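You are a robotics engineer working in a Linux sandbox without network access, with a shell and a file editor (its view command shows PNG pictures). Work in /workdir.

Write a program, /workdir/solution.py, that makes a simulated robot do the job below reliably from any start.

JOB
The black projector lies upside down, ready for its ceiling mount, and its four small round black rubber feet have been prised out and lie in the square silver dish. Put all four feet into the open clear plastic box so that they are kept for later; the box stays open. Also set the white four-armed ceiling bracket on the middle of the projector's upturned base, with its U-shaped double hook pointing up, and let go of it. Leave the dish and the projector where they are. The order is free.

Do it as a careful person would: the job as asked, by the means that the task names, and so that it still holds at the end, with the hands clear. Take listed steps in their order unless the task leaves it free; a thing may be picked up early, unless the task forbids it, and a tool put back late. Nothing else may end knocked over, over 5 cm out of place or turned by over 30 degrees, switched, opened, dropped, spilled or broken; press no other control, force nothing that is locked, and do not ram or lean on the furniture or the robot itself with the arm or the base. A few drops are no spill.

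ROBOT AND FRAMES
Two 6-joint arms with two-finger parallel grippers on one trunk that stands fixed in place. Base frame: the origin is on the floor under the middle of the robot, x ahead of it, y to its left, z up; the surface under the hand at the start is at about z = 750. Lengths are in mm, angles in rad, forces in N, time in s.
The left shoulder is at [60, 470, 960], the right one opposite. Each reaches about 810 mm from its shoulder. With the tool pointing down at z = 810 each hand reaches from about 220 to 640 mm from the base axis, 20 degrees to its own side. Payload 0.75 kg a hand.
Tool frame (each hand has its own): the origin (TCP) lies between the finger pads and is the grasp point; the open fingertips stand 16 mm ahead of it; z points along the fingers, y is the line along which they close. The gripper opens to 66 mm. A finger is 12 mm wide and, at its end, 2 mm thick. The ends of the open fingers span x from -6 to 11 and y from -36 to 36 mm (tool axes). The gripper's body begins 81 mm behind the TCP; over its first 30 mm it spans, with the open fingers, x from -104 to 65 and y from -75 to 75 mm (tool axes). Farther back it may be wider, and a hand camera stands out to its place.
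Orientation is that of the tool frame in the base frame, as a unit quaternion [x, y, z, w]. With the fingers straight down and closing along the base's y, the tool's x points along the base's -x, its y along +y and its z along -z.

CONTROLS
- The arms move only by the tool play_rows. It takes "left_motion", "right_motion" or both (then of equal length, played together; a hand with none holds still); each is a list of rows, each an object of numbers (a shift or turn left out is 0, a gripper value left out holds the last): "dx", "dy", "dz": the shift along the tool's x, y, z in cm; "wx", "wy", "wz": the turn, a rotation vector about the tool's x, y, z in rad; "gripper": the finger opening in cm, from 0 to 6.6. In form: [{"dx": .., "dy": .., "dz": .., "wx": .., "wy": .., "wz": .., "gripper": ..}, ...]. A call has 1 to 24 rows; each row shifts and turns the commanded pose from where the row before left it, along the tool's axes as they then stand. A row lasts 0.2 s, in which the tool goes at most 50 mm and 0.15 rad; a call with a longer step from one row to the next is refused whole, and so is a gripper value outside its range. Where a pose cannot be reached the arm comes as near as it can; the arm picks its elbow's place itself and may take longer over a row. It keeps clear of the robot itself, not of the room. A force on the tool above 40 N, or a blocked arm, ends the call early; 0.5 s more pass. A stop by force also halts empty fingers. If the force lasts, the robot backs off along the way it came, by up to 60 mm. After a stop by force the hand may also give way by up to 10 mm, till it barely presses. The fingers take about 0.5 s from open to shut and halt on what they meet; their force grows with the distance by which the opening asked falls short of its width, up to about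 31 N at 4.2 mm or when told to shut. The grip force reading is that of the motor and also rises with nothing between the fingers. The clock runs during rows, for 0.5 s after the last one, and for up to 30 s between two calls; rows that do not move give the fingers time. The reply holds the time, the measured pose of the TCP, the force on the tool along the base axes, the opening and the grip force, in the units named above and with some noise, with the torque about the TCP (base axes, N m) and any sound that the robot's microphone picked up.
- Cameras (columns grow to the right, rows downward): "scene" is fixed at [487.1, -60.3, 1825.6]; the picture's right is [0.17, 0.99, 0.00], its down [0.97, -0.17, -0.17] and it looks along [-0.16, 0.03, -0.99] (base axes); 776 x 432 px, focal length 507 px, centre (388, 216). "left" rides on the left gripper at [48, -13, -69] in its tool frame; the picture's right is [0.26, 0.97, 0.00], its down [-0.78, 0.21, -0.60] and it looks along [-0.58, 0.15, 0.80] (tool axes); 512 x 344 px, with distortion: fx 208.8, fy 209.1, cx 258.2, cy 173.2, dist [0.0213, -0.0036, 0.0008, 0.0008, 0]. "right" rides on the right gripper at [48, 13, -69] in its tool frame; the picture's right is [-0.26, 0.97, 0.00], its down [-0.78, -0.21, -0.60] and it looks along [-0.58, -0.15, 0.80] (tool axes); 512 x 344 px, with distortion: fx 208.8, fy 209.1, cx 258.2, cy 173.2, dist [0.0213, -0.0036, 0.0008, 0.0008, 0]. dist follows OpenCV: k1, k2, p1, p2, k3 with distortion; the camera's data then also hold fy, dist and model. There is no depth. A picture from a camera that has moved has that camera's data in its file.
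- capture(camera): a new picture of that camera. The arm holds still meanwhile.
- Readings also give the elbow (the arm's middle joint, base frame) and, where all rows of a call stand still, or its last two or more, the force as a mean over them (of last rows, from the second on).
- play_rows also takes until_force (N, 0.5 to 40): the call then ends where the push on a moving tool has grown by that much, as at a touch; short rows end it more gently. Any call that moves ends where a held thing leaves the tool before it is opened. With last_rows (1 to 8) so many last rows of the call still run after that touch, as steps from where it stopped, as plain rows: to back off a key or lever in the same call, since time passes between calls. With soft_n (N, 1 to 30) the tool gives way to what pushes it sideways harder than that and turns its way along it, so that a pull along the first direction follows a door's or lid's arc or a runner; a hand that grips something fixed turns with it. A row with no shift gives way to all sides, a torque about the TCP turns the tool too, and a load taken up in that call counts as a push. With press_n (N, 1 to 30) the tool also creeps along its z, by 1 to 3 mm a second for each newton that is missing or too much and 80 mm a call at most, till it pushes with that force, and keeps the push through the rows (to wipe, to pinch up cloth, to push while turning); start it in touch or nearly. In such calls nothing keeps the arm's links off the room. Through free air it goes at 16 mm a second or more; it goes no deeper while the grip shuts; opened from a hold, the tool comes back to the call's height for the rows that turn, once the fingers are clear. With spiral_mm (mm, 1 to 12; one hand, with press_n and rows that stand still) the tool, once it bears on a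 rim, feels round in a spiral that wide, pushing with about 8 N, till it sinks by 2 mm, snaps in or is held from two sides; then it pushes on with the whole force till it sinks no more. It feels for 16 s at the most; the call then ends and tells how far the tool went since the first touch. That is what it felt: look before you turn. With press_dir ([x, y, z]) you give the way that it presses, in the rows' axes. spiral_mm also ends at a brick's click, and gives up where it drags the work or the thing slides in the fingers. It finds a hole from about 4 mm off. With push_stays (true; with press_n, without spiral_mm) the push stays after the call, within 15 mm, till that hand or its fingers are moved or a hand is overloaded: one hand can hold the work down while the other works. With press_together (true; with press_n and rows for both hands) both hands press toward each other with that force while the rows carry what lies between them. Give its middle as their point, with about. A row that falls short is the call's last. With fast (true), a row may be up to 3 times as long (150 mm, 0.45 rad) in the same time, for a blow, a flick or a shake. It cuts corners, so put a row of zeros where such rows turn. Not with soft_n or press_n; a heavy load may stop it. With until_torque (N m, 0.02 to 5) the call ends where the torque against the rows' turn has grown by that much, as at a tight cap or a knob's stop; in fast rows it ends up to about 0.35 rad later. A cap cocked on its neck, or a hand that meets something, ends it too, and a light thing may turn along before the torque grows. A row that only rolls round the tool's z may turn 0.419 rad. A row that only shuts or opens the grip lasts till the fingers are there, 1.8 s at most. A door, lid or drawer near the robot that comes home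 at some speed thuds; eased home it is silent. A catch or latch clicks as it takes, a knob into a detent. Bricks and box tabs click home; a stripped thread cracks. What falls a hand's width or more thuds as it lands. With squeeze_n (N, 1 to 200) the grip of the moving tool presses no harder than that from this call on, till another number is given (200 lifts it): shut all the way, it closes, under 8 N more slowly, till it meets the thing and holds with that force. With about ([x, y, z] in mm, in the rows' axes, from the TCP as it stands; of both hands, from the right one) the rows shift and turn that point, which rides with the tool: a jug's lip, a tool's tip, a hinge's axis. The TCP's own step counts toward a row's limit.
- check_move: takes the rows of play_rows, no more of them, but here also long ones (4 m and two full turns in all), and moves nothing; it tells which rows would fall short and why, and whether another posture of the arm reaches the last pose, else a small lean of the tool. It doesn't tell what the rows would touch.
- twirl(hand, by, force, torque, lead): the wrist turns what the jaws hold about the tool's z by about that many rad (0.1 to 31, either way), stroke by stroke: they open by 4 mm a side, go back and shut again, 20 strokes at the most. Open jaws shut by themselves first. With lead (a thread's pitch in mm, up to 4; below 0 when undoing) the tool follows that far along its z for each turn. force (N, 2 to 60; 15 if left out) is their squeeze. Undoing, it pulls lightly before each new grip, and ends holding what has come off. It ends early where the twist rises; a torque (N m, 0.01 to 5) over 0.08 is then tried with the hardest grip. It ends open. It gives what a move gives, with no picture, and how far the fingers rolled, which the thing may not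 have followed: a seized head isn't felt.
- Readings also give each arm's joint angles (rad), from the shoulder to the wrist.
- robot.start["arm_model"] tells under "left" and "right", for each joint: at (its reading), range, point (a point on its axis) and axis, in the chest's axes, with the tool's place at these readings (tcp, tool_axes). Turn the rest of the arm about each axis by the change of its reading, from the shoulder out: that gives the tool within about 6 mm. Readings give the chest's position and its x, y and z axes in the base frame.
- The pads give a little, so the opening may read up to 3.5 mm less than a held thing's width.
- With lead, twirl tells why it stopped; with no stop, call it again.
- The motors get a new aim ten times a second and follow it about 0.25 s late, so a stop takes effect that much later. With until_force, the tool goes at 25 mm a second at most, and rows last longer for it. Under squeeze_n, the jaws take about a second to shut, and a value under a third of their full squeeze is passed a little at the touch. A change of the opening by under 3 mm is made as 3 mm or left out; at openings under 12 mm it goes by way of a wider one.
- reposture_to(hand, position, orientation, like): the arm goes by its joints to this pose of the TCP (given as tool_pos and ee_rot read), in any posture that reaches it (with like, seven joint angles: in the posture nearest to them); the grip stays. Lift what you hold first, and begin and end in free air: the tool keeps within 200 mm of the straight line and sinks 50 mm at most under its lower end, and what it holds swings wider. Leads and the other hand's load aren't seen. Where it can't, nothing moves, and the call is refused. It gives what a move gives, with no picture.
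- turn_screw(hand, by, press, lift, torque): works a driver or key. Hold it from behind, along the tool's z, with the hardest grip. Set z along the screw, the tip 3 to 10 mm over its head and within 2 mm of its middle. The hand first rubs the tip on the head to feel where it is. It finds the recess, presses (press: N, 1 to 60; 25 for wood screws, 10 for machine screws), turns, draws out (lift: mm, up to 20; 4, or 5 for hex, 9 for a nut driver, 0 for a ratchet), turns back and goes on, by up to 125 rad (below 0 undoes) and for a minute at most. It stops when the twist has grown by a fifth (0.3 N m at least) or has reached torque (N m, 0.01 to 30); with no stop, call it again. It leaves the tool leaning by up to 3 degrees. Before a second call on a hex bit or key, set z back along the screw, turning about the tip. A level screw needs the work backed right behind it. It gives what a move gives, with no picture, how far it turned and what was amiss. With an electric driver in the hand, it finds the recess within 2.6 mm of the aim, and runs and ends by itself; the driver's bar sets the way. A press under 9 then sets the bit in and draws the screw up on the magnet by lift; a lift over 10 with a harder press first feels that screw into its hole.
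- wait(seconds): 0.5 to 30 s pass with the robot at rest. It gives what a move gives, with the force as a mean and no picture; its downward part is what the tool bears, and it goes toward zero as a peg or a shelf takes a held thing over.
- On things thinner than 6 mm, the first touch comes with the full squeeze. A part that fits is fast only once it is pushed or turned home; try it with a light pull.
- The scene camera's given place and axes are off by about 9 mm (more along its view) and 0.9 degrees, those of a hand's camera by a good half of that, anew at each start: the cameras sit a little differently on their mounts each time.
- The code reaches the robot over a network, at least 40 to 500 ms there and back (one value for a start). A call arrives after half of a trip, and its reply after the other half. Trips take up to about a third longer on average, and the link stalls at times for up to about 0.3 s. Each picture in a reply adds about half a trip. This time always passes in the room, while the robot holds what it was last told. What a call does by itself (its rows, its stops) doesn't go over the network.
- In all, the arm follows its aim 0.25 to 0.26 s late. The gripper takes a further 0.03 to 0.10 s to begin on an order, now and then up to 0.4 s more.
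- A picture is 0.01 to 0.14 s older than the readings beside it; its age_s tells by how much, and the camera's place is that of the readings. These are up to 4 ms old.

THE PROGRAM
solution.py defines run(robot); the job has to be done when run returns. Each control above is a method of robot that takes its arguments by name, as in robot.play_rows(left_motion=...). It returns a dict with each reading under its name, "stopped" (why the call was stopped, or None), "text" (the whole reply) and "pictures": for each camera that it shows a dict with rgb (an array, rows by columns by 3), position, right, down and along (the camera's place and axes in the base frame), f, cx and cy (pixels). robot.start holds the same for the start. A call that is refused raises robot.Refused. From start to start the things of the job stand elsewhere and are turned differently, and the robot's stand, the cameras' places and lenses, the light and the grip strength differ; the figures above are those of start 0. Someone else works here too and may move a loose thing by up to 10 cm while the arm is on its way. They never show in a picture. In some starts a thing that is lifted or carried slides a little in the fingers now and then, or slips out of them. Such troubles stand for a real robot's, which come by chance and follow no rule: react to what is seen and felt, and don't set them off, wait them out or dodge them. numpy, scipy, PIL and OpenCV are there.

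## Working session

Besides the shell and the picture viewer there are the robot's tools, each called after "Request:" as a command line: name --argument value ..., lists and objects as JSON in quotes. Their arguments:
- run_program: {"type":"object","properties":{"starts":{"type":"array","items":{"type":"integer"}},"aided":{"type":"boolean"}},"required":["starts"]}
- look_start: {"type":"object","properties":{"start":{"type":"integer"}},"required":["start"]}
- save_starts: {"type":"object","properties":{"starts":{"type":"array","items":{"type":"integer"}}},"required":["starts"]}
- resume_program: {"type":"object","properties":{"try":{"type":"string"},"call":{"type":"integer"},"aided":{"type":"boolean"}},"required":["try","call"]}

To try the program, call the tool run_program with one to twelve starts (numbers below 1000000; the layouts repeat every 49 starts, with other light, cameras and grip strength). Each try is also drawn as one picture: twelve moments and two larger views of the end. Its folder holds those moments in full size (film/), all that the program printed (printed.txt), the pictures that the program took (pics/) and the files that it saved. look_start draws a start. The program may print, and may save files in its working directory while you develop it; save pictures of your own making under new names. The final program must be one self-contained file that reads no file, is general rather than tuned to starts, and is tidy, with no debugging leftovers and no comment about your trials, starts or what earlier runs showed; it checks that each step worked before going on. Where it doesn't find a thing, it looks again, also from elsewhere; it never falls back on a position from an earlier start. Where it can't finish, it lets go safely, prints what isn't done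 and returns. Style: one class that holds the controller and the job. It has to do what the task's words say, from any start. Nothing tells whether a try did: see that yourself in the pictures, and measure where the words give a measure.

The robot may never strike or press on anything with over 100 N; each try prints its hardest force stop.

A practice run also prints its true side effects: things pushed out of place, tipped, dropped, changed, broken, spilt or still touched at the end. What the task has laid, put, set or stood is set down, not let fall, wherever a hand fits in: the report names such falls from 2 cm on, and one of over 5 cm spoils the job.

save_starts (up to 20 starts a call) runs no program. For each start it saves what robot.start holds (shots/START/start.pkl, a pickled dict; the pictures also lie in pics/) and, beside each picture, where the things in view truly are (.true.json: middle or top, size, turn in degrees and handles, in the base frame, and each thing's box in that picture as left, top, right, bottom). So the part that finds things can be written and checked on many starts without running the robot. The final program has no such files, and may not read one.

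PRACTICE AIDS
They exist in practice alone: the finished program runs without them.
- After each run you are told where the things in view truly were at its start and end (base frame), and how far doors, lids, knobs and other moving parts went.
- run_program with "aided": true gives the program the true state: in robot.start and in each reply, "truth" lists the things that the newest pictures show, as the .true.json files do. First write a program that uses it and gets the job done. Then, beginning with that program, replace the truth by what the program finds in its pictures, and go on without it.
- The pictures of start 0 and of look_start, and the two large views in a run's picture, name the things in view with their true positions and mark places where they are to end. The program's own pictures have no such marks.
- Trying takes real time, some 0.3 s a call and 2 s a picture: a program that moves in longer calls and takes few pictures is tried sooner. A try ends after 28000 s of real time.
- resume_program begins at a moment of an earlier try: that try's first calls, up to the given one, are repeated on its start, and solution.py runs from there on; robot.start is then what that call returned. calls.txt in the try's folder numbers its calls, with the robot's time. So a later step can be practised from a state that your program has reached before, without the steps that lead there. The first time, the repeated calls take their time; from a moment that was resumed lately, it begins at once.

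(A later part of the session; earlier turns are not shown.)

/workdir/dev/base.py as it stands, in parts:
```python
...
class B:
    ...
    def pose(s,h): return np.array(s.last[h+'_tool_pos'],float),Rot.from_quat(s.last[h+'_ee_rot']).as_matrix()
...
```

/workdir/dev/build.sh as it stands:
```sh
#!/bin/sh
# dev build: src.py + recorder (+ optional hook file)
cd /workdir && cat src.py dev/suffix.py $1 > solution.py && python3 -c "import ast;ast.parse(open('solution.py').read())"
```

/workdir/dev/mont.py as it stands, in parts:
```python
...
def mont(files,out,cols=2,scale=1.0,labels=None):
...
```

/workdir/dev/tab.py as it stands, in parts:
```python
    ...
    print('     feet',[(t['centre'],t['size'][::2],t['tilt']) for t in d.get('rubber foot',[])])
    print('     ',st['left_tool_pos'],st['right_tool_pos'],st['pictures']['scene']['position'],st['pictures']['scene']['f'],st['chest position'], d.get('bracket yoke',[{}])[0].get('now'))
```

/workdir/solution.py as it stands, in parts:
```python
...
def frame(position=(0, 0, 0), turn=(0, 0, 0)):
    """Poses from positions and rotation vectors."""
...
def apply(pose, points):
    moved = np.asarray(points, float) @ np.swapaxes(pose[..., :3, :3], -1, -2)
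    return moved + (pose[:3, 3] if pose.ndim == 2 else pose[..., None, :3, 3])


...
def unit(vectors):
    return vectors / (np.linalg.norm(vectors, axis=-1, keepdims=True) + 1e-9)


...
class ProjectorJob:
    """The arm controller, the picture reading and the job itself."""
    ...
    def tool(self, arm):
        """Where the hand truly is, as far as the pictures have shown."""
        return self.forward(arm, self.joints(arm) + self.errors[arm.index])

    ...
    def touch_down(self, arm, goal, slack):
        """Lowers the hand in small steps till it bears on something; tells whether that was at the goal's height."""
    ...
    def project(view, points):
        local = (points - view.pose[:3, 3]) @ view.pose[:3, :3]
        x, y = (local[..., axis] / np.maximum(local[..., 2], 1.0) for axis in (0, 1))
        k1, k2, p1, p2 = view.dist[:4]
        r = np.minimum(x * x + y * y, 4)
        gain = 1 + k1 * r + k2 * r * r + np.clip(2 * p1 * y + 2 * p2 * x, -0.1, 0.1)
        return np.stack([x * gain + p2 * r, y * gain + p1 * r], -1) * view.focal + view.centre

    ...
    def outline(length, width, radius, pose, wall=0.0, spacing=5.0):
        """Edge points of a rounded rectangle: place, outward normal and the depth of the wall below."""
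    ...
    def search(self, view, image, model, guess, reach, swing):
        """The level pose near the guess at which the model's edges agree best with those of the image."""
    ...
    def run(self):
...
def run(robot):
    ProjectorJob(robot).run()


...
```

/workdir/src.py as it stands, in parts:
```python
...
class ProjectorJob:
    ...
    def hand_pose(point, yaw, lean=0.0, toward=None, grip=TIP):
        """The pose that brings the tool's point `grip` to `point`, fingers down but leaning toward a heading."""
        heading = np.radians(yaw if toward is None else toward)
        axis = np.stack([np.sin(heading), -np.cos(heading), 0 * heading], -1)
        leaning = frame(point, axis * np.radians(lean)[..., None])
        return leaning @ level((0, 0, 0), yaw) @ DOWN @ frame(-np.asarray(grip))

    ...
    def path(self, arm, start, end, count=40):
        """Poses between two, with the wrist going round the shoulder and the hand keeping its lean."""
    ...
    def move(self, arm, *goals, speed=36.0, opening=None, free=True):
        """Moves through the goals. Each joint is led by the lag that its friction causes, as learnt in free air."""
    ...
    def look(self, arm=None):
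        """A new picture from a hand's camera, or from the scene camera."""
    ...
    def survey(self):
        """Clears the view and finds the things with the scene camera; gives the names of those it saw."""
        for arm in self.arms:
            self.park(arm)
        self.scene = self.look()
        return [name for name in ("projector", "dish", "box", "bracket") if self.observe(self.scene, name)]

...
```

View /workdir/runs/008_start1/film.png

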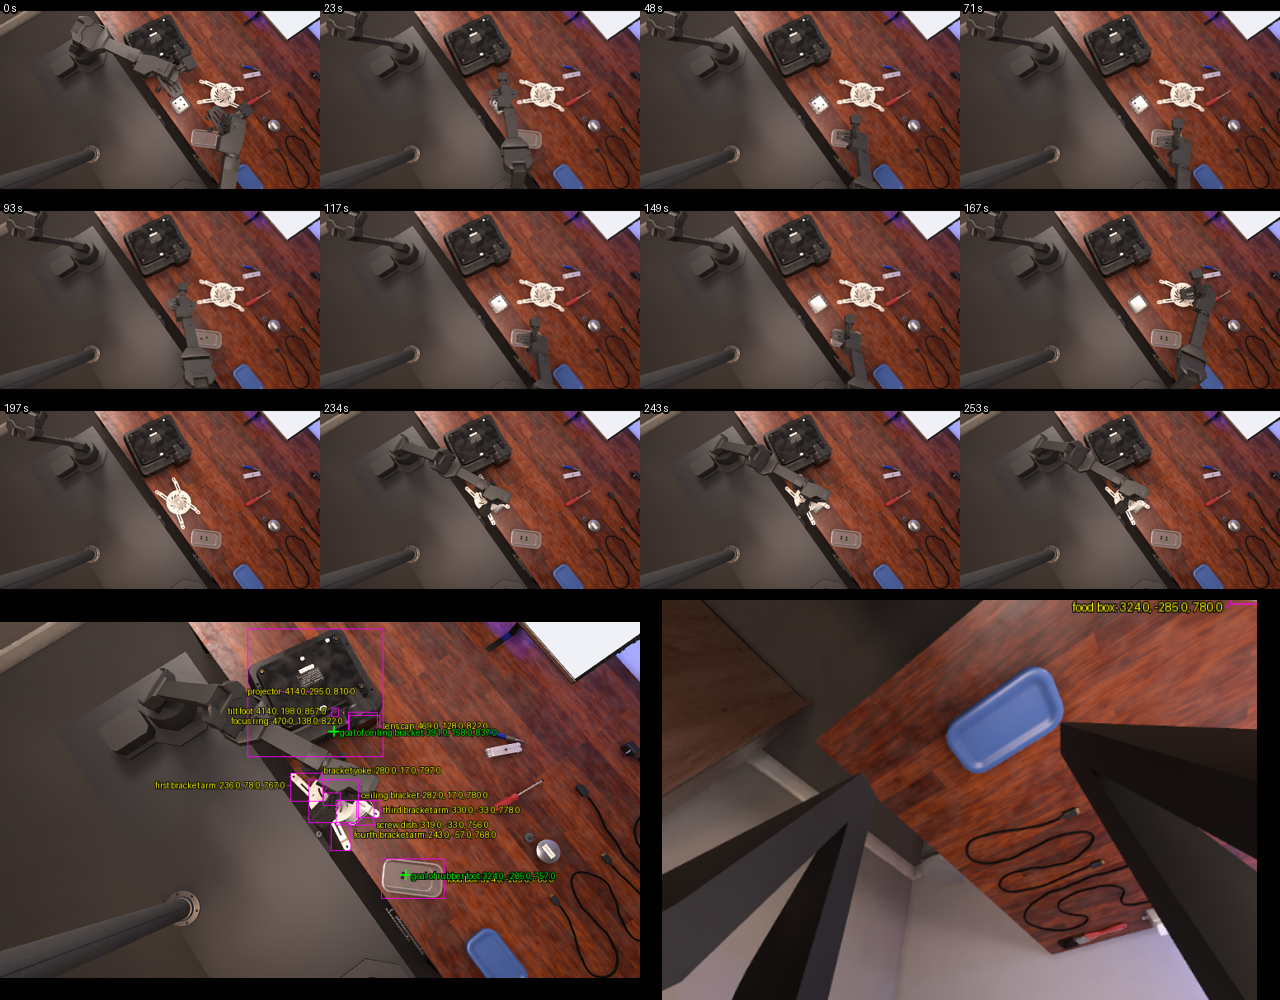

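```bash
cd /workdir && awk '$1>=116' runs/008_start1/trace.txt | grep -v "match\|settle" | cut -c1-260 | sed 's/ -> True//' | sed -n '5,32p'; cat > dev/rec.py <<'E'
import sys; sys.path.insert(0,'/workdir')
import pickle,cv2,numpy as np,glob
np.set_printoptions(precision=1,suppress=True,linewidth=200)
def load(run):
    L=pickle.load(open(glob.glob(f'/workdir/runs/{run}/rec.pkl')[0],'rb'))
    return L
def unpack(o):
    o=dict(o); o['pictures']={c:dict(p,rgb=cv2.imdecode(p['rgb'],1)) for c,p in o['pictures'].items()}; return o
class Replay:
    class Refused(Exception): pass
    def __init__(s,L): s.L=L; s.i=0; s.start=unpack(L[0][2])
    def __getattr__(s,n):
        def f(**k):
            s.i+=1; assert s.L[s.i][0]==n,(s.i,n,s.L[s.i][0]); return unpack(s.L[s.i][2])
        return f
E
python3 - <<'E'
import sys; sys.path.insert(0,'dev')
from rec import *
for r in('008_start1','008_start9'):
    L=load(r); n=0
    for i,(f,k,o) in enumerate(L):
        if o.get('stopped') or any('reach' in q for q in o):
            n+=1
            if n<4: print(r,i,o['stopped'],[(q,o[q]) for q in o if 'reach' in q])
E
grep -v "match\|learn" runs/008_start9/trace.txt | grep -n "STOP\|plan_carry\|pick_foot\|put_foot" | cut -c1-200 | head -20
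```

```text
116 plan_carry() -> (L, <1.8 -4.1 58.3 y-66.2 t0.0>, <418.3 315.6 866.0 y-9.7 t0.0>)
116 take_bracket(L, <1.8 -4.1 58.3 y-66.2 t0.0>)
116  inspect(L, bracket, (-60, 0, 150), -156.6, 66.0) -> viewL
116   move(L, <375.0 0.1 923.8 y-156.6 t5.0>) err [-10.4, -4.2, 2.4] rot 0.8 lag [[-8, -30, -25, 0, -8, -28], [-5, 19, 8, 20, 10, -1]] g 66.0
119   learn(viewL, bracket) -> None now <327.9 -36.2 750.0 y-90.4 t0.0> errs [-1.4, -0.0, -0.1, 3.4, -1.3, 2.4]
119  move(L, <323.9 -38.0 858.3 y-156.6 t0.0>) err [-0.1, -0.2, -0.6] rot 0.9 lag [[-4, -30, -22, -9, -12, -11], [-1, 15, 14, 20, 10, -1]] g 66.0
121  move(L, <323.9 -38.0 808.3 y-156.6 t0.0>) err [-1.5, 1.0, -7.1] rot 0.6 lag [[-4, -30, -22, -9, -12, -11], [-1, 15, 14, 20, 10, -1]] g 66.0
122   move(L, <323.9 -38.0 808.3 y-156.6 t0.0>) err [-0.4, -1.3, 0.3] rot 0.3 lag [[-4, -34, -13, -10, -12, -11], [1, 15, 14, 20, 6, 5]] g 66.0
123  grip(L, 0) -> 37.7
124 carry_bracket(L, <418.3 315.6 866.0 y-9.7 t0.0>) -> None
124  move(L, <325.1 -38.4 823.3 y-156.4 t0.3>) err [-1.8, 3.4, -8.3] rot 1.1 lag [[-2, -45, -20, -15, -12, -9], [3, 15, 14, 15, 5, 8]] g 37.7
125  move(L, <325.1 -38.4 953.3 y-156.4 t0.3>) err [-23.9, 46.2, -81.2] rot 17.0 lag [[-3, -45, -11, -8, -12, -9], [0, 5, 14, 15, 3, 3]] g 37.6
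126   move(L, <325.1 -38.4 953.3 y-156.4 t0.3>) err [-23.0, 47.5, -79.6] rot 16.7 lag [[-3, -45, -23, -8, -12, -4], [0, 10, 2, 8, 13, 3]] g 37.6
127   move(L, <325.1 -38.4 953.3 y-156.4 t0.3>) err [-25.0, 46.4, -80.2] rot 16.7 lag [[-3, -45, -37, -4, -7, -4], [0, 14, -1, 8, 25, 3]] g 37.6
128   move(L, <325.1 -38.4 953.3 y-156.4 t0.3>) err [-23.5, 46.1, -79.9] rot 17.1 lag [[-3, -45, -16, -4, -7, -4], [0, 0, -1, 6, 14, 4]] g 37.6
129   move(L, <325.1 -38.4 953.3 y-156.4 t0.3>) -> False err [-22.7, 43.7, -78.9] rot 16.1 lag [[-3, -45, -16, -4, -7, -4], [0, 0, -1, 6, 14, 4]] g 37.6 STOP stopped in row 3 (left hand): the force on the tool passed its limit at 40 N (the readings are from af
130  grip(L, 66.0) -> 65.6
131  move(L, <304.2 1.8 932.9 y-156.4 t16.2>) err [-31.7, 58.0, -65.5] rot 21.8 lag [[1, -18, 3, -5, -7, -4], [4, 0, 18, 3, 6, 3]] g 65.6
132 survey() -> (projector, box)
132  move(L, <264.2 611.7 1066.2 y20.0 t0.0>) -> False err [10.3, -536.2, -199.6] rot 176.9 lag [[1, -18, 3, -5, -7, -4], [4, 0, 18, 3, 6, 3]] g 65.6 STOP None ['left hand out of reach, approached as far as the arm can']
134  learn(viewS, projector) -> None now <418.0 302.5 750.0 y-9.9 t0.0> errs [1.3, -2.8, -1.5, -0.1, -0.4, 0.2]
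134  learn(viewS, box) -> None now <322.0 -287.0 750.0 y-42.9 t0.0> errs [1.3, -2.7, -1.4, -0.1, -0.5, 0.2]
134 survey() -> (projector, box)
134  move(L, <264.2 611.7 1066.2 y20.0 t0.0>) -> False err [8.1, -532.2, -200.2] rot 176.8 lag [[1, -18, 3, -5, -7, -4], [4, 0, 18, 3, 6, 3]] g 65.6 STOP None ['left hand out of reach, approached as far as the arm can']
136  learn(viewS, projector) -> None now <417.7 302.2 750.0 y-10.0 t0.0> errs [1.1, -3.4, -1.4, -0.1, -0.4, 0.2]
136  learn(viewS, box) -> None now <321.9 -287.1 750.0 y-42.9 t0.0> errs [1.1, -3.4, -1.3, -0.1, -0.4, 0.2]
136 survey() -> (projector, box)
136  move(L, <264.2 611.7 1066.2 y20.0 t0.0>) -> False err [6.5, -529.0, -189.5] rot 176.8 lag [[1, -18, 3, -5, -7, -4], [4, 0, 18, 3, 6, 3]] g 65.6 STOP None ['left hand out of reach, approached as far as the arm can']
008_start1 129 stopped in row 3 (left hand): the force on the tool passed its limit at 40 N (the readings are from after the stop); the commanded pose is now the measured one []
008_start1 132 None [('left hand out of reach, approached as far as the arm can', 'row 1 (row 1: joint 5 at its end (1 is at the shoulder); short by 19.0 mm and 0.052 rad)')]
008_start1 134 None [('left hand out of reach, approached as far as the arm can', 'row 1 (row 1: joint 5 at its end (1 is at the shoulder); short by 29.0 mm and 0.052 rad)')]
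008_start9 42 stopped in row 4 (right hand): the force on the tool passed its limit at 40 N (the readings are from after the stop); the commanded pose is now the measured one []
008_start9 49 stopped in row 4 (right hand): the force on the tool passed its limit at 40 N (the readings are from after the stop); the commanded pose is now the measured one []
008_start9 65 stopped in row 9 (right hand): the force on the tool passed its limit at 40 N (the readings are from after the stop); the commanded pose is now the measured one []
8:  6 pick_foot(R, [261.4, -32.5, 754.0]) -> True
23: 17 put_foot(R) -> True
38: 27 pick_foot(R, [298.5, -28.5, 754.0]) -> True
52: 37 put_foot(R) -> False
60: 42   move(R, <259.9 -320.6 766.3 y-22.4 t0.0>) -> False err [2.6, 3.1, 8.2] rot 0.4 lag [[1, -18, -6, -2, -2, 2], [4, 17, 2, 17, 3, 6]] g 8.8 STOP stopped in row 4 (right hand): the force on the t
69: 49   move(R, <260.1 -320.3 766.3 y-22.2 t0.0>) -> False err [2.0, 1.7, 7.8] rot 0.6 lag [[2, -12, -15, -5, 0, -1], [8, 13, 2, 2, 5, 8]] g 8.8 STOP stopped in row 4 (right hand): the force on the t
82: 65  move(R, <299.0 -30.5 755.0 y61.6 t1.1>) -> False err [4.9, 13.1, 30.6] rot 3.4 lag [[2, -17, -15, 6, -4, -9], [5, 19, -3, 11, 12, -5]] g 8.8 STOP stopped in row 9 (right hand): the force on th
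113:102 pick_foot(R, [265.7, -73.8, 754.0]) -> False
114:102  move(R, <266.1 -73.1 792.9 y62.6 t12.5>) -> False err [9.0, 20.2, 45.5] rot 5.9 lag [[1, -25, -10, -2, -10, -4], [4, 18, -2, 3, 5, 1]] g 21.8 STOP stopped in row 10 (right hand): the force on
119:105 pick_foot(R, [268.0, -72.0, 754.0]) -> True
132:114 put_foot(R) -> False
141:125  move(R, <304.5 7.0 781.3 y65.6 t0.0>) -> False err [0.7, 2.7, 23.9] rot 0.5 lag [[-4, -29, -10, -1, -7, -2], [6, 9, 4, 4, 10, 13]] g 0.0 STOP stopped in row 4 (right hand): the held thing lef
149:131 pick_foot(R, [306.5, -70.4, 754.0]) -> True
163:141 put_foot(R) -> False
210:176 pick_foot(R, [309.6, -65.0, 754.0]) -> True
224:186 put_foot(R) -> True
276:232 plan_carry() -> (R, <-0.8 1.9 59.4 y113.8 t20.0>, <480.0 -36.0 750.0 y-120.0 t0.0>)
305:253 plan_carry() -> (L, <-0.0 0.0 59.7 y113.8 t35.0>, <423.3 299.7 866.0 y-81.3 t0.0>)
317:262  move(L, <480.5 -32.7 955.3 y-6.3 t34.8>) -> False err [-6.1, 7.2, -126.9] rot 4.2 lag [[-4, -51, -32, 6, 2, 0], [0, 21, -15, 11, 13, 5]] g 38.0 STOP stopped in row 6 (left hand): the force on
323:268 plan_carry() -> (L, <-0.0 0.0 59.7 y113.8 t35.0>, <421.9 300.7 866.0 y-81.2 t0.0>)
```

```bash
cd /workdir && awk '$1>=17 && $1<=50' runs/008_start9/trace.txt | grep -v "settle" | sed 's/ -> True//; s/lag.*\]\] //' | cut -c1-170 | grep -v "dish"; python3 - <<'E'
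import sys; sys.path.insert(0,'dev')
from rec import *; from mont import mont
L=load('008_start9'); ims=[];lab=[]
for i in list(range(17,56))+list(range(254,264)):
    f,k,o=L[i]
    if f=='capture': ims.append(cv2.resize(unpack(o)['pictures'][k['camera']]['rgb'][...,::-1],(512,344))); lab.append(i)
    elif i in(20,21,22,23,40,41,42,43,261,262): h='right' if i<200 else 'left'; print(i,o[h+'_tool_pos'],o[h+'_ft_force'],o[h+'_joint angles'])
mont(ims,'/tmp/m.png',4,.8,lab)
E
```

```text
 17 put_foot(R)
 17  inspect(R, box, (-10, 0, 50), -21.9) -> viewR
 17   move(R, <247.6 -302.7 860.0 y-21.9 t0.0>) err [2.2, 4.2, 6.3] rot 2.0 g 8.8
 19   match(viewR, box, <256.8 -306.5 750.0 y68.1 t0.0>, 20, 10) -> fit(<256.1 -308.6 748.4 y67.0 t0.7> 0.63/0.63)
 19   learn(viewR, box) -> None now <255.7 -307.1 750.0 y67.6 t0.0> errs [-0.3, 0.0, -0.5, -0.2, 1.0, 3.3]
 19   move(R, <259.1 -292.3 841.3 y-22.4 t0.0>) err [-1.3, -0.1, 2.3] rot 0.5 g 8.8
 20  move(R, <259.1 -292.3 781.3 y-22.4 t0.0>) err [0.3, -1.8, -0.6] rot 0.5 g 8.8
 21  touch_down(R, <259.1 -292.3 769.3 y-22.4 t0.0>, 10)
 21   move(R, <259.1 -292.3 769.3 y-22.4 t0.0>) err [0.4, -1.1, 2.8] rot 0.2 g 8.7
 22   move(R, <259.1 -292.3 766.3 y-22.4 t0.0>) err [1.1, -0.6, 5.8] rot 0.1 g 8.7
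 23  grip(R, 18.0) -> 17.2
 24  move(R, <259.1 -292.3 854.3 y-22.4 t0.0>) err [-1.6, 0.6, 0.6] rot 0.3 g 17.7
 25 next_foot() -> [298.5, -28.5, 754.0]
 25   move(R, <274.6 -51.8 861.5 y62.8 t0.0>) err [1.8, -0.4, -3.8] rot 0.7 g 65.8
 27  feet_in(viewR, [280.7, -46.2, 750.0], 60) -> ([261.8, -64.9, 754.0], [297.9, -65.1, 754.0], [298.5, -28.5, 754.0])
 27 pick_foot(R, [298.5, -28.5, 754.0])
 27  move(R, <300.7 -24.6 792.3 y61.6 t0.0>) err [2.4, -1.9, 1.3] rot 0.2 g 21.7
 28   move(R, <300.7 -24.6 792.3 y61.6 t0.0>) err [1.1, 0.5, -1.2] rot 0.2 g 21.7
 30  feet_in(viewR, [298.5, -28.5, 754.0], 110) -> ([262.3, -65.5, 754.0], [297.8, -66.8, 754.0], [298.8, -30.3, 754.0])
 30   move(R, <300.9 -26.4 779.3 y61.6 t0.0>) err [1.1, 0.6, 2.7] rot 0.3 g 21.7
 31   move(R, <300.9 -26.4 779.3 y61.6 t0.0>) err [-1.2, 0.3, -0.8] rot 0.4 g 21.7
 32   move(R, <300.9 -26.4 779.3 y61.6 t0.0>) err [0.1, -0.3, -2.1] rot 0.1 g 21.7
 33  touch_down(R, <300.9 -26.4 770.3 y61.6 t0.0>, 6)
 33   move(R, <300.9 -26.4 770.3 y61.6 t0.0>) err [-0.7, 0.0, 1.8] rot 0.2 g 21.6
 34   move(R, <300.9 -26.4 767.3 y61.6 t0.0>) err [1.1, 1.5, 4.8] rot 0.6 g 21.8
 35  grip(R, 0) -> 8.8
 36  move(R, <302.0 -25.0 802.1 y61.6 t0.6>) err [-3.2, -5.9, -13.9] rot 1.7 g 8.8
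 37 put_foot(R) -> False
 37  inspect(R, box, (-10, 0, 50), -22.7) -> viewR
 37   move(R, <244.2 -302.2 860.0 y-22.7 t0.0>) err [1.4, 2.9, 4.7] rot 1.3 g 8.8
 39   match(viewR, box, <253.4 -306.0 750.0 y67.3 t0.0>, 20, 10) -> fit(<256.4 -300.1 749.6 y67.7 t0.2> 0.63/0.63)
 39   learn(viewR, box) -> None now <255.0 -302.3 750.0 y67.6 t0.0> errs [-0.0, -0.0, -0.4, 0.4, 1.2, 3.6]
 39   move(R, <259.9 -320.6 841.3 y-22.4 t0.0>) err [-0.8, -0.0, 2.2] rot 0.7 g 8.8
 40  move(R, <259.9 -320.6 781.3 y-22.4 t0.0>) err [1.7, 1.8, 0.9] rot 0.3 g 8.8
 41  touch_down(R, <259.9 -320.6 769.3 y-22.4 t0.0>, 10) -> False
 41   move(R, <259.9 -320.6 769.3 y-22.4 t0.0>) err [2.1, 2.4, 5.2] rot 0.4 g 8.8
 42   move(R, <259.9 -320.6 766.3 y-22.4 t0.0>) -> False err [2.6, 3.1, 8.2] rot 0.4 g 8.8 STOP stopped in row 4 (right hand): the force on the tool passed its limit at 4
 43  move(R, <259.9 -320.6 854.3 y-22.4 t0.0>) err [-2.6, -0.3, 0.2] rot 0.8 g 8.8
 44  inspect(R, box, (-10, 0, 50), -22.4) -> viewR
 44   move(R, <245.8 -298.5 860.0 y-22.4 t0.0>) err [0.7, -1.8, -0.6] rot 0.3 g 8.8
 46   match(viewR, box, <255.0 -302.3 750.0 y67.6 t0.0>, 20, 10) -> fit(<255.2 -302.2 749.6 y67.9 t0.2> 0.62/0.62)
 46   learn(viewR, box) -> None now <255.2 -302.1 750.0 y67.8 t0.0> errs [-0.0, 0.0, -0.5, 0.4, 1.3, 3.6]
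 46   move(R, <260.1 -320.3 841.3 y-22.2 t0.0>) err [-0.4, 0.4, -1.0] rot 0.2 g 8.8
 47  move(R, <260.1 -320.3 781.3 y-22.2 t0.0>) err [1.1, 0.9, 0.8] rot 0.1 g 8.8
 48  touch_down(R, <260.1 -320.3 769.3 y-22.2 t0.0>, 10) -> False
 48   move(R, <260.1 -320.3 769.3 y-22.2 t0.0>) err [1.5, 1.3, 4.8] rot 0.4 g 8.8
 49   move(R, <260.1 -320.3 766.3 y-22.2 t0.0>) -> False err [2.0, 1.7, 7.8] rot 0.6 g 8.8 STOP stopped in row 4 (right hand): the force on the tool passed its limit at 4
 50  move(R, <260.1 -320.3 854.3 y-22.2 t0.0>) err [-2.4, 0.6, -1.3] rot 0.4 g 8.8
20 [258.0, -293.2, 779.3] [-1.7, -2.6, -2.1] [0.726, 0.206, 0.0, 2.429, 0.007, 0.504, 1.058]
21 [258.4, -292.5, 770.8] [1.7, -0.7, 8.7] [0.73, 0.237, 0.0, 2.431, 0.002, 0.468, 1.061]
22 [258.8, -292.2, 770.7] [-6.5, -5.6, 22.2] [0.731, 0.237, 0.0, 2.431, -0.002, 0.464, 1.065]
23 [260.8, -290.0, 770.6] [-3.0, -1.3, 15.8] [0.73, 0.237, 0.0, 2.431, 0.005, 0.45, 1.054]
40 [262.9, -318.6, 781.1] [1.2, 1.3, -5.2] [0.646, 0.169, 0.0, 2.484, -0.012, 0.473, 0.983]
41 [263.4, -317.7, 773.8] [0.4, 2.0, 17.1] [0.642, 0.199, 0.0, 2.485, 0.0, 0.44, 0.969]
42 [263.7, -317.6, 773.7] [-0.7, 1.4, 3.8] [0.646, 0.199, 0.0, 2.485, -0.007, 0.436, 0.977]
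43 [258.9, -320.8, 852.6] [-4.3, -2.2, -2.5] [0.642, -0.087, 0.0, 2.44, 0.002, 0.775, 0.976]
261 [478.1, -25.5, 806.8] [14.9, -22.5, -6.7] [0.986, 1.047, 0.0, 0.785, -0.461, 1.004, 1.157]
262 [473.8, -21.9, 822.6] [6.2, -9.6, -1.5] [0.988, 1.042, 0.0, 0.73, -0.431, 1.105, 1.096]
```

View /tmp/m.png

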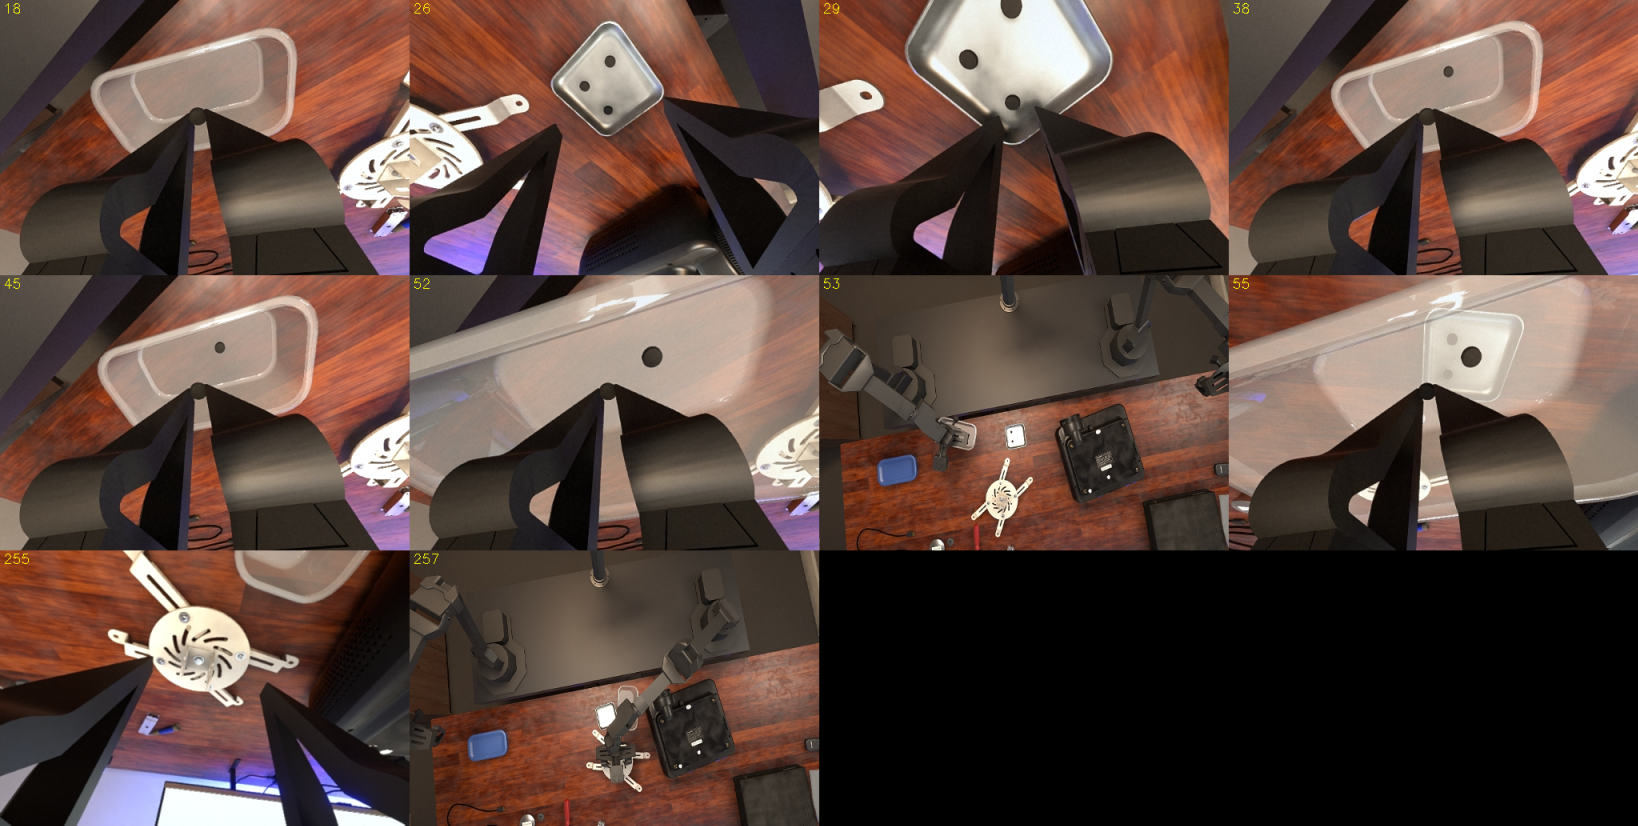

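```bash
cd /workdir && cat > /tmp/hook.py <<'E'
def _hook(job):
    def go():
        R,L=job.arms; job.survey()
        job.move(L,job.hand_pose([420,330,1010],-50,0)); job.look(L)
        job.move(L,job.hand_pose([330,75,1075],-90,55,grip=(0,0,0)))
        for yaw,g in((90,9),(0,9),(45,9),(135,9),(180,9),(90,22)):
            job.move(R,job.hand_pose([310,-75,1040],yaw,0),opening=g); job.look(L)
    job.run=go
E
dev/build.sh /tmp/hook.py
```

```text
(no output)
```

Request:
run_program --starts '[9]' --aided true

```text
start 9: the program ran to its end; ended at 43 s after 18 calls; force stops 0; side effects: none; picture: runs/009_start9/film.png
truly, at the start (base frame, mm): food box middle [258.0, -309.0, 780.0], turned -111.0 degrees; rubber foot middle [298.0, -32.0, 756.0], turned -90.0 degrees; rubber foot middle [298.0, -68.0, 756.0], turned -90.0 degrees; ceiling bracket middle [510.0, -150.0, 775.0], turned -90.0 degrees; projector middle [409.0, 294.0, 810.0], turned -81.0 degrees; screw dish middle [280.0, -50.0, 756.0], turned -90.0 degrees; lens cap middle [269.0, 189.0, 822.0], turned -81.0 degrees; focus ring middle [278.0, 190.0, 822.0], turned to 20.0 degrees (shut 0.0, open 120.0); tilt foot middle [317.0, 263.0, 857.0], turned -81.0 degrees; fourth arm pivot middle [513.0, -210.0, 774.0], turned to -0.0 degrees (shut -60.0, open 40.0); fourth bracket arm middle [526.0, -233.0, 767.0], slid to 0.0 (shut -48.0, open 22.0); bracket yoke middle [510.0, -149.0, 792.0], turned to 0.0 degrees (shut 0.0, open 360.0); first arm pivot middle [452.0, -147.0, 774.0], turned to 0.0 degrees (shut -60.0, open 40.0); first bracket arm middle [431.0, -135.0, 767.0], slid to 0.0 (shut -46.0, open 24.0); third bracket arm middle [579.0, -159.0, 767.0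], slid to -0.0 (shut -34.0, open 36.0); second arm pivot middle [507.0, -89.0, 774.0], turned to 0.0 degrees (shut -60.0, open 40.0)
truly, at the end (base frame, mm): rubber foot middle [262.0, -32.0, 756.0], turned -90.0 degrees; food box middle [258.0, -309.0, 780.0], turned -111.0 degrees; rubber foot middle [262.0, -68.0, 756.0], turned -90.0 degrees; rubber foot middle [298.0, -32.0, 756.0], turned -90.0 degrees; rubber foot middle [298.0, -68.0, 756.0], turned -90.0 degrees; ceiling bracket middle [510.0, -150.0, 775.0], turned -90.0 degrees; projector middle [409.0, 294.0, 810.0], turned -81.0 degrees; screw dish middle [280.0, -50.0, 756.0], turned -90.0 degrees; first bracket arm middle [431.0, -135.0, 767.0], slid to 0.0 (shut -46.0, open 24.0); first arm pivot middle [452.0, -147.0, 774.0], turned to 0.0 degrees (shut -60.0, open 40.0); bracket yoke middle [510.0, -149.0, 792.0], turned to 0.0 degrees (shut 0.0, open 360.0); second bracket arm middle [494.0, -67.0, 767.0], slid to -0.0 (shut -48.0, open 22.0); second arm pivot middle [507.0, -89.0, 774.0], turned to 0.0 degrees (shut -60.0, open 40.0); fourth arm pivot middle [513.0, -210.0, 774.0], turned to -0.0 degrees (shut -60.0, open 40.0); third arm pivot middle [568.0, -153.0, 774.0], turned to -0.0 degrees (shut -60.0, open 40.0); fourth bracket arm middle [526.0, -233.0, 767.0], slid to 0.0 (shut -48.0, open 22.0)
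truly, parts that move: focus ring turns from 0 (shut) to 120 (open) degrees: 20 at the start, 20 to 20 on the way, 20 at the end; fourth arm pivot turns from -60 (shut) to 40 (open) degrees: -0 at the start, -0 to -0 on the way, -0 at the end; fourth bracket arm slides from -48 (shut) to 22 (open) mm: 0 at the start, 0 to 0 on the way, 0 at the end; bracket yoke turns from 0 (shut) to 360 (open) degrees: 0 at the start, 0 to 0 on the way, 0 at the end; first arm pivot turns from -60 (shut) to 40 (open) degrees: 0 at the start, 0 to 0 on the way, 0 at the end; first bracket arm slides from -46 (shut) to 24 (open) mm: 0 at the start, 0 to 0 on the way, 0 at the end; third bracket arm slides from -34 (shut) to 36 (open) mm: -0 at the start, -0 to -0 on the way, -0 at the end; second arm pivot turns from -60 (shut) to 40 (open) degrees: 0 at the start, 0 to 0 on the way, 0 at the end
calls 19 cpu 4 feet 0
```

```bash
cd /workdir && python3 - <<'E'
import sys; sys.path.insert(0,'dev')
from rec import *; from mont import mont
from solution import *
L=load('009_start9'); R=Replay(L); J=ProjectorJob(R); ims=[]
for i,(f,k,o) in enumerate(L):
    if f=='play_rows': J.reading=o
    if f=='capture' and k['camera']=='left':
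        R.i=i-1; v=J.look(J.arms[1]); J.arms[1].mount_share=1
        if i<7: continue
        T=J.tool(J.arms[0]); e=T[:3,3]-v.pose[:3,3]; e[2]=0; e=unit(e); u=np.cross([0,0,1],e)
        a,b=np.mgrid[-130:40:1/2.5,-120:120:1/2.5]; X=T[:3,3]+a[...,None]*[0,0,-1]-b[...,None]*u
        px=J.project(v,X).astype(np.float32); im=cv2.remap(unpack(o)['pictures']['left']['rgb'][...,::-1],px[...,0],px[...,1],cv2.INTER_CUBIC); im=(255*(im/255)**.55).astype(np.uint8)
        for g in range(-120,121,20): cv2.line(im,(int((g+120)*2.5),215),(int((g+120)*2.5),225),(0,255,0),1)
        cv2.line(im,(0,220),(600,220),(0,255,0),1); cv2.circle(im,(300,int(146.3*2.5)),2,(0,0,255),-1); ims.append(im); print(v.pose[:3,3],T[:3,3])
mont(ims,'/tmp/m.png',3)
E
```

```text
[ 311.7  162.1 1072.9] [ 308.7  -67.6 1059.8]
[ 311.4  162.2 1072.8] [ 313.1  -73.3 1047.6]
[ 311.4  162.2 1072.7] [ 312.1  -71.8 1055. ]
[ 311.3  162.2 1072.7] [ 307.   -71.3 1053.8]
[ 311.2  162.2 1072.7] [ 306.7  -75.4 1056.6]
[ 311.2  162.2 1072.8] [ 308.8  -71.2 1060.1]
```

View /tmp/m.png

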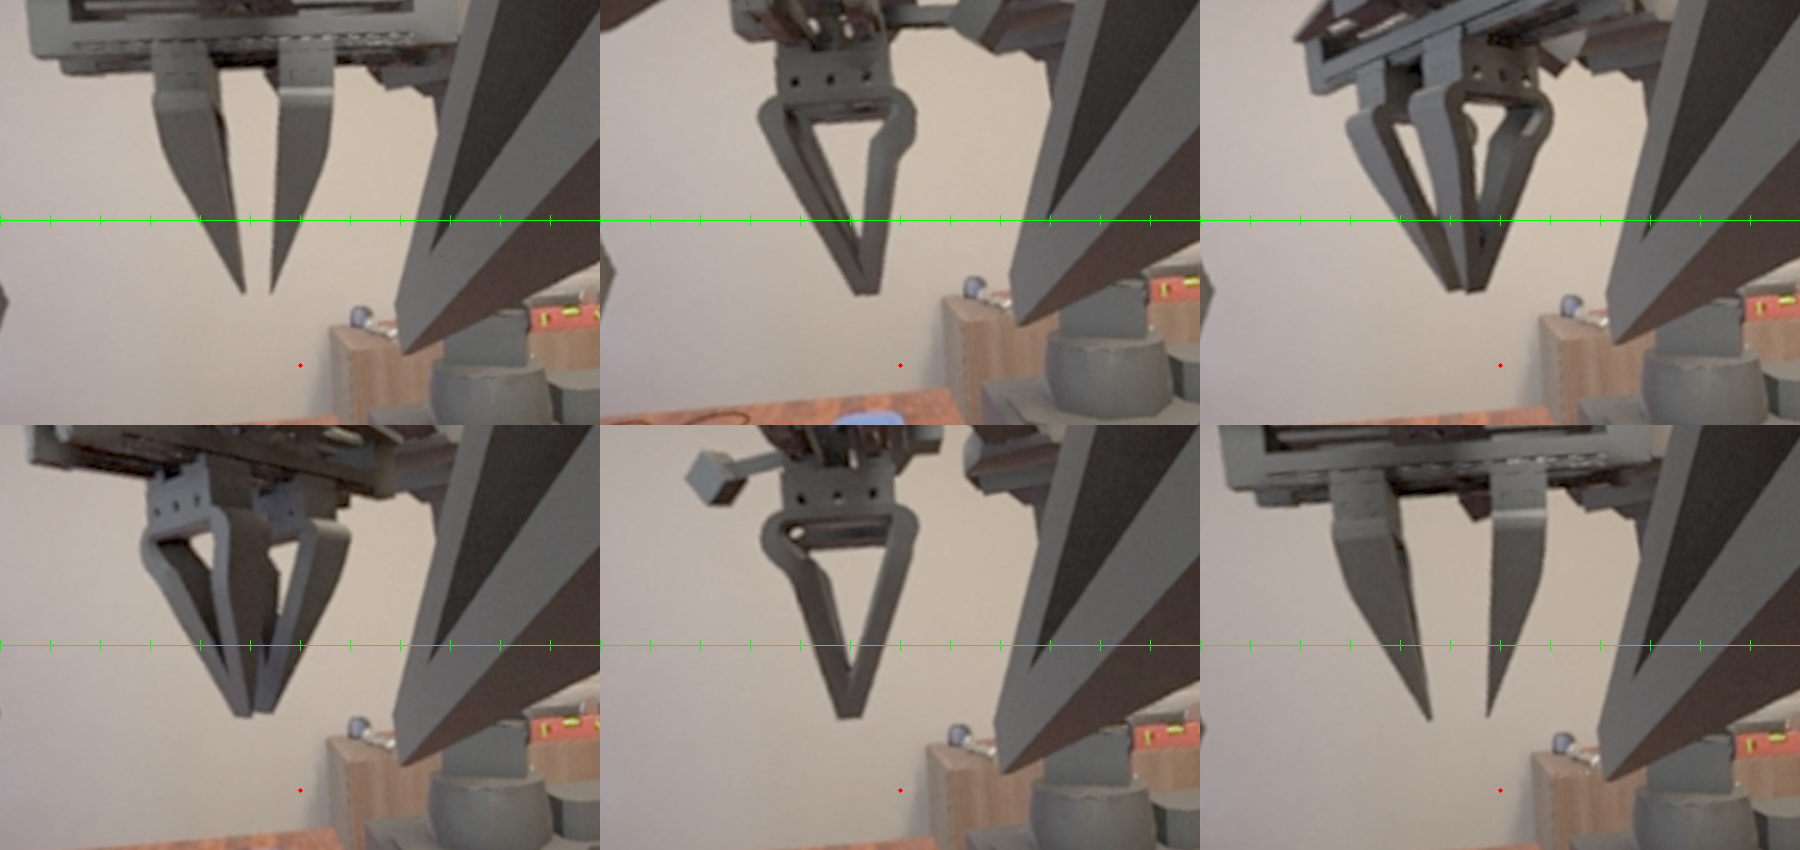

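```bash
cd /workdir && python3 - <<'E'
import sys,re; sys.path.insert(0,'dev')
from rec import *; from mont import mont
from solution import *
for run in('008_start1','008_start9'):
    L=load(run); lines=open(f'runs/{run}/trace.txt').read().split('\n')
    for n,l in enumerate(lines):
        if 'touch_down(R' in l and int(l[:3])<(100 if run[-1]=='1' else 52):
            o=[]
            for m in lines[n+1:]:
                if 'move' not in m or m.index('move')<=l.index('touch'): break
                i=int(m[:3]); o.append((L[i][2]['right_tool_pos'][2],L[i][2]['right_ft_force'][2],float(re.search(r'err \[.*?, .*?, (.*?)\]',m)[1])))
            print(run,l[:50].strip(),o)
R=Replay(L); J=ProjectorJob(R); a=J.arms[0]; J.reading=L[4][2]; R.i=4; J.look(a); ims=[]
for i in(52,55):
    J.reading=L[i-1][2]; R.i=i-1; v=J.look(a); v.pose=a.mount
    im=cv2.resize(unpack(L[i][2])['pictures']['right']['rgb'][...,::-1],None,fx=1.6,fy=1.6)
    P=np.linalg.inv(J.hand_pose((-14,-9,4),-90))
    for E in(J.outline(162,90,24,frame((0,0,60))),J.outline(140,70,20,frame((0,0,2))),J.outline(10,10,5,frame((11,7,8)),spacing=2)):
        for u in J.project(v,apply(P,E[:,:3])): cv2.circle(im,tuple(np.int32(u*1.6)),1,(0,255,0),-1)
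    ims.append(im)
print([t for t in L[53][2]['truth'] if t['name'] in('food box','rubber foot')],L[51][2]['right_tool_pos'])
print([t for t in L[45][2]['truth'] if t['name'] in('food box','rubber foot')],L[44][2]['right_tool_pos'])
print([t for t in L[18][2]['truth'] if t['name'] in('food box','rubber foot')],L[17][2]['right_tool_pos'])
mont(ims,'/tmp/m.png',2)
E
```

```text
008_start1 18  touch_down(R, <347.2 -28.1 770.3 y57.0 t0.0>, [(770.6, 0.2, 1.5), (770.2, 2.6, 4.0)]
008_start1 26  touch_down(R, <341.2 -288.3 769.3 y47.3 t0.0> [(770.2, 0.0, 1.2), (770.0, 5.3, 4.1)]
008_start1 35  touch_down(R, <345.1 -62.6 770.3 y54.9 t0.0>, [(770.8, 1.8, 1.0), (770.1, 5.8, 3.2), (770.0, 7.1, 6.2)]
008_start1 44  touch_down(R, <310.4 -278.6 769.3 y47.1 t0.0> [(770.3, 0.7, 1.0), (770.1, 7.0, 3.8)]
008_start1 56  touch_down(R, <310.5 -62.6 770.3 y48.5 t0.0>, [(771.0, 0.8, 1.4), (770.3, 2.8, 3.4), (770.3, 4.6, 6.4)]
008_start1 68  touch_down(R, <332.9 -299.3 769.3 y47.4 t0.0> [(770.1, 4.4, 1.0), (770.0, 7.9, 4.0)]
008_start1 78  touch_down(R, <336.5 -34.1 770.3 y57.6 t0.0>, [(771.4, 0.5, 1.0), (770.1, 0.2, 2.9), (770.2, 7.1, 6.4)]
008_start1 88  touch_down(R, <319.4 -268.5 769.3 y47.4 t0.0> [(770.3, -0.6, 1.5), (770.0, 4.5, 3.8)]
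008_start9 12  touch_down(R, <263.6 -27.6 770.3 y65.3 t0.0>, [(770.0, 1.3, 0.9), (769.6, 3.9, 3.3), (769.7, 6.2, 6.3)]
008_start9 21  touch_down(R, <259.1 -292.3 769.3 y-22.4 t0.0 [(770.8, 8.7, 2.8), (770.7, 22.2, 5.8)]
008_start9 33  touch_down(R, <300.9 -26.4 770.3 y61.6 t0.0>, [(769.9, 5.3, 1.8), (769.7, 6.8, 4.8)]
008_start9 41  touch_down(R, <259.9 -320.6 769.3 y-22.4 t0.0 [(773.8, 17.1, 5.2), (773.7, 3.8, 8.2)]
008_start9 48  touch_down(R, <260.1 -320.3 769.3 y-22.2 t0.0 [(773.1, 20.3, 4.8), (772.9, 4.3, 7.8)]
[{'name': 'rubber foot', 'centre': [245.0, -267.0, 842.0], 'size': [10.0, 10.0, 5.0], 'yaw': -180.0, 'tilt': 1, 'foot_top_z': [839.0, 844.0]}, {'name': 'food box', 'centre': [249.0, -286.0, 866.0], 'size': [162.0, 90.0, 61.0], 'yaw': -110.0, 'tilt': 1, 'foot_top_z': [834.0, 898.0]}, {'name': 'rubber foot', 'centre': [247.0, -298.0, 842.0], 'size': [10.0, 10.0, 5.0], 'yaw': 144.0, 'tilt': 1, 'foot_top_z': [840.0, 845.0]}, {'name': 'rubber foot', 'centre': [308.0, -72.0, 756.0], 'size': [10.0, 10.0, 5.0], 'yaw': -91.0, 'tilt': 0, 'foot_top_z': [754.0, 759.0]}] [249.0, -298.0, 857.7]
[{'name': 'rubber foot', 'centre': [256.0, -286.0, 757.0], 'size': [10.0, 10.0, 5.0], 'yaw': 180.0, 'tilt': 0, 'foot_top_z': [754.0, 759.0]}, {'name': 'food box', 'centre': [260.0, -305.0, 780.0], 'size': [162.0, 90.0, 61.0], 'yaw': -111.0, 'tilt': 0, 'foot_top_z': [750.0, 811.0]}, {'name': 'rubber foot', 'centre': [247.0, -300.0, 842.0], 'size': [10.0, 10.0, 5.0], 'yaw': 143.0, 'tilt': 1, 'foot_top_z': [839.0, 845.0]}, {'name': 'rubber foot', 'centre': [308.0, -72.0, 756.0], 'size': [10.0, 10.0, 5.0], 'yaw': -91.0, 'tilt': 0, 'foot_top_z': [754.0, 759.0]}] [248.4, -299.7, 858.0]
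[{'name': 'rubber foot', 'centre': [246.0, -296.0, 852.0], 'size': [10.0, 10.0, 5.0], 'yaw': -180.0, 'tilt': 0, 'foot_top_z': [850.0, 855.0]}, {'name': 'food box', 'centre': [258.0, -309.0, 780.0], 'size': [162.0, 90.0, 61.0], 'yaw': -111.0, 'tilt': 0, 'foot_top_z': [750.0, 811.0]}, {'name': 'rubber foot', 'centre': [303.0, -34.0, 756.0], 'size': [10.0, 10.0, 5.0], 'yaw': -89.0, 'tilt': 0, 'foot_top_z': [754.0, 759.0]}, {'name': 'rubber foot', 'centre': [303.0, -70.0, 756.0], 'size': [10.0, 10.0, 5.0], 'yaw': -90.0, 'tilt': 0, 'foot_top_z': [754.0, 759.0]}] [249.2, -296.3, 865.5]
```

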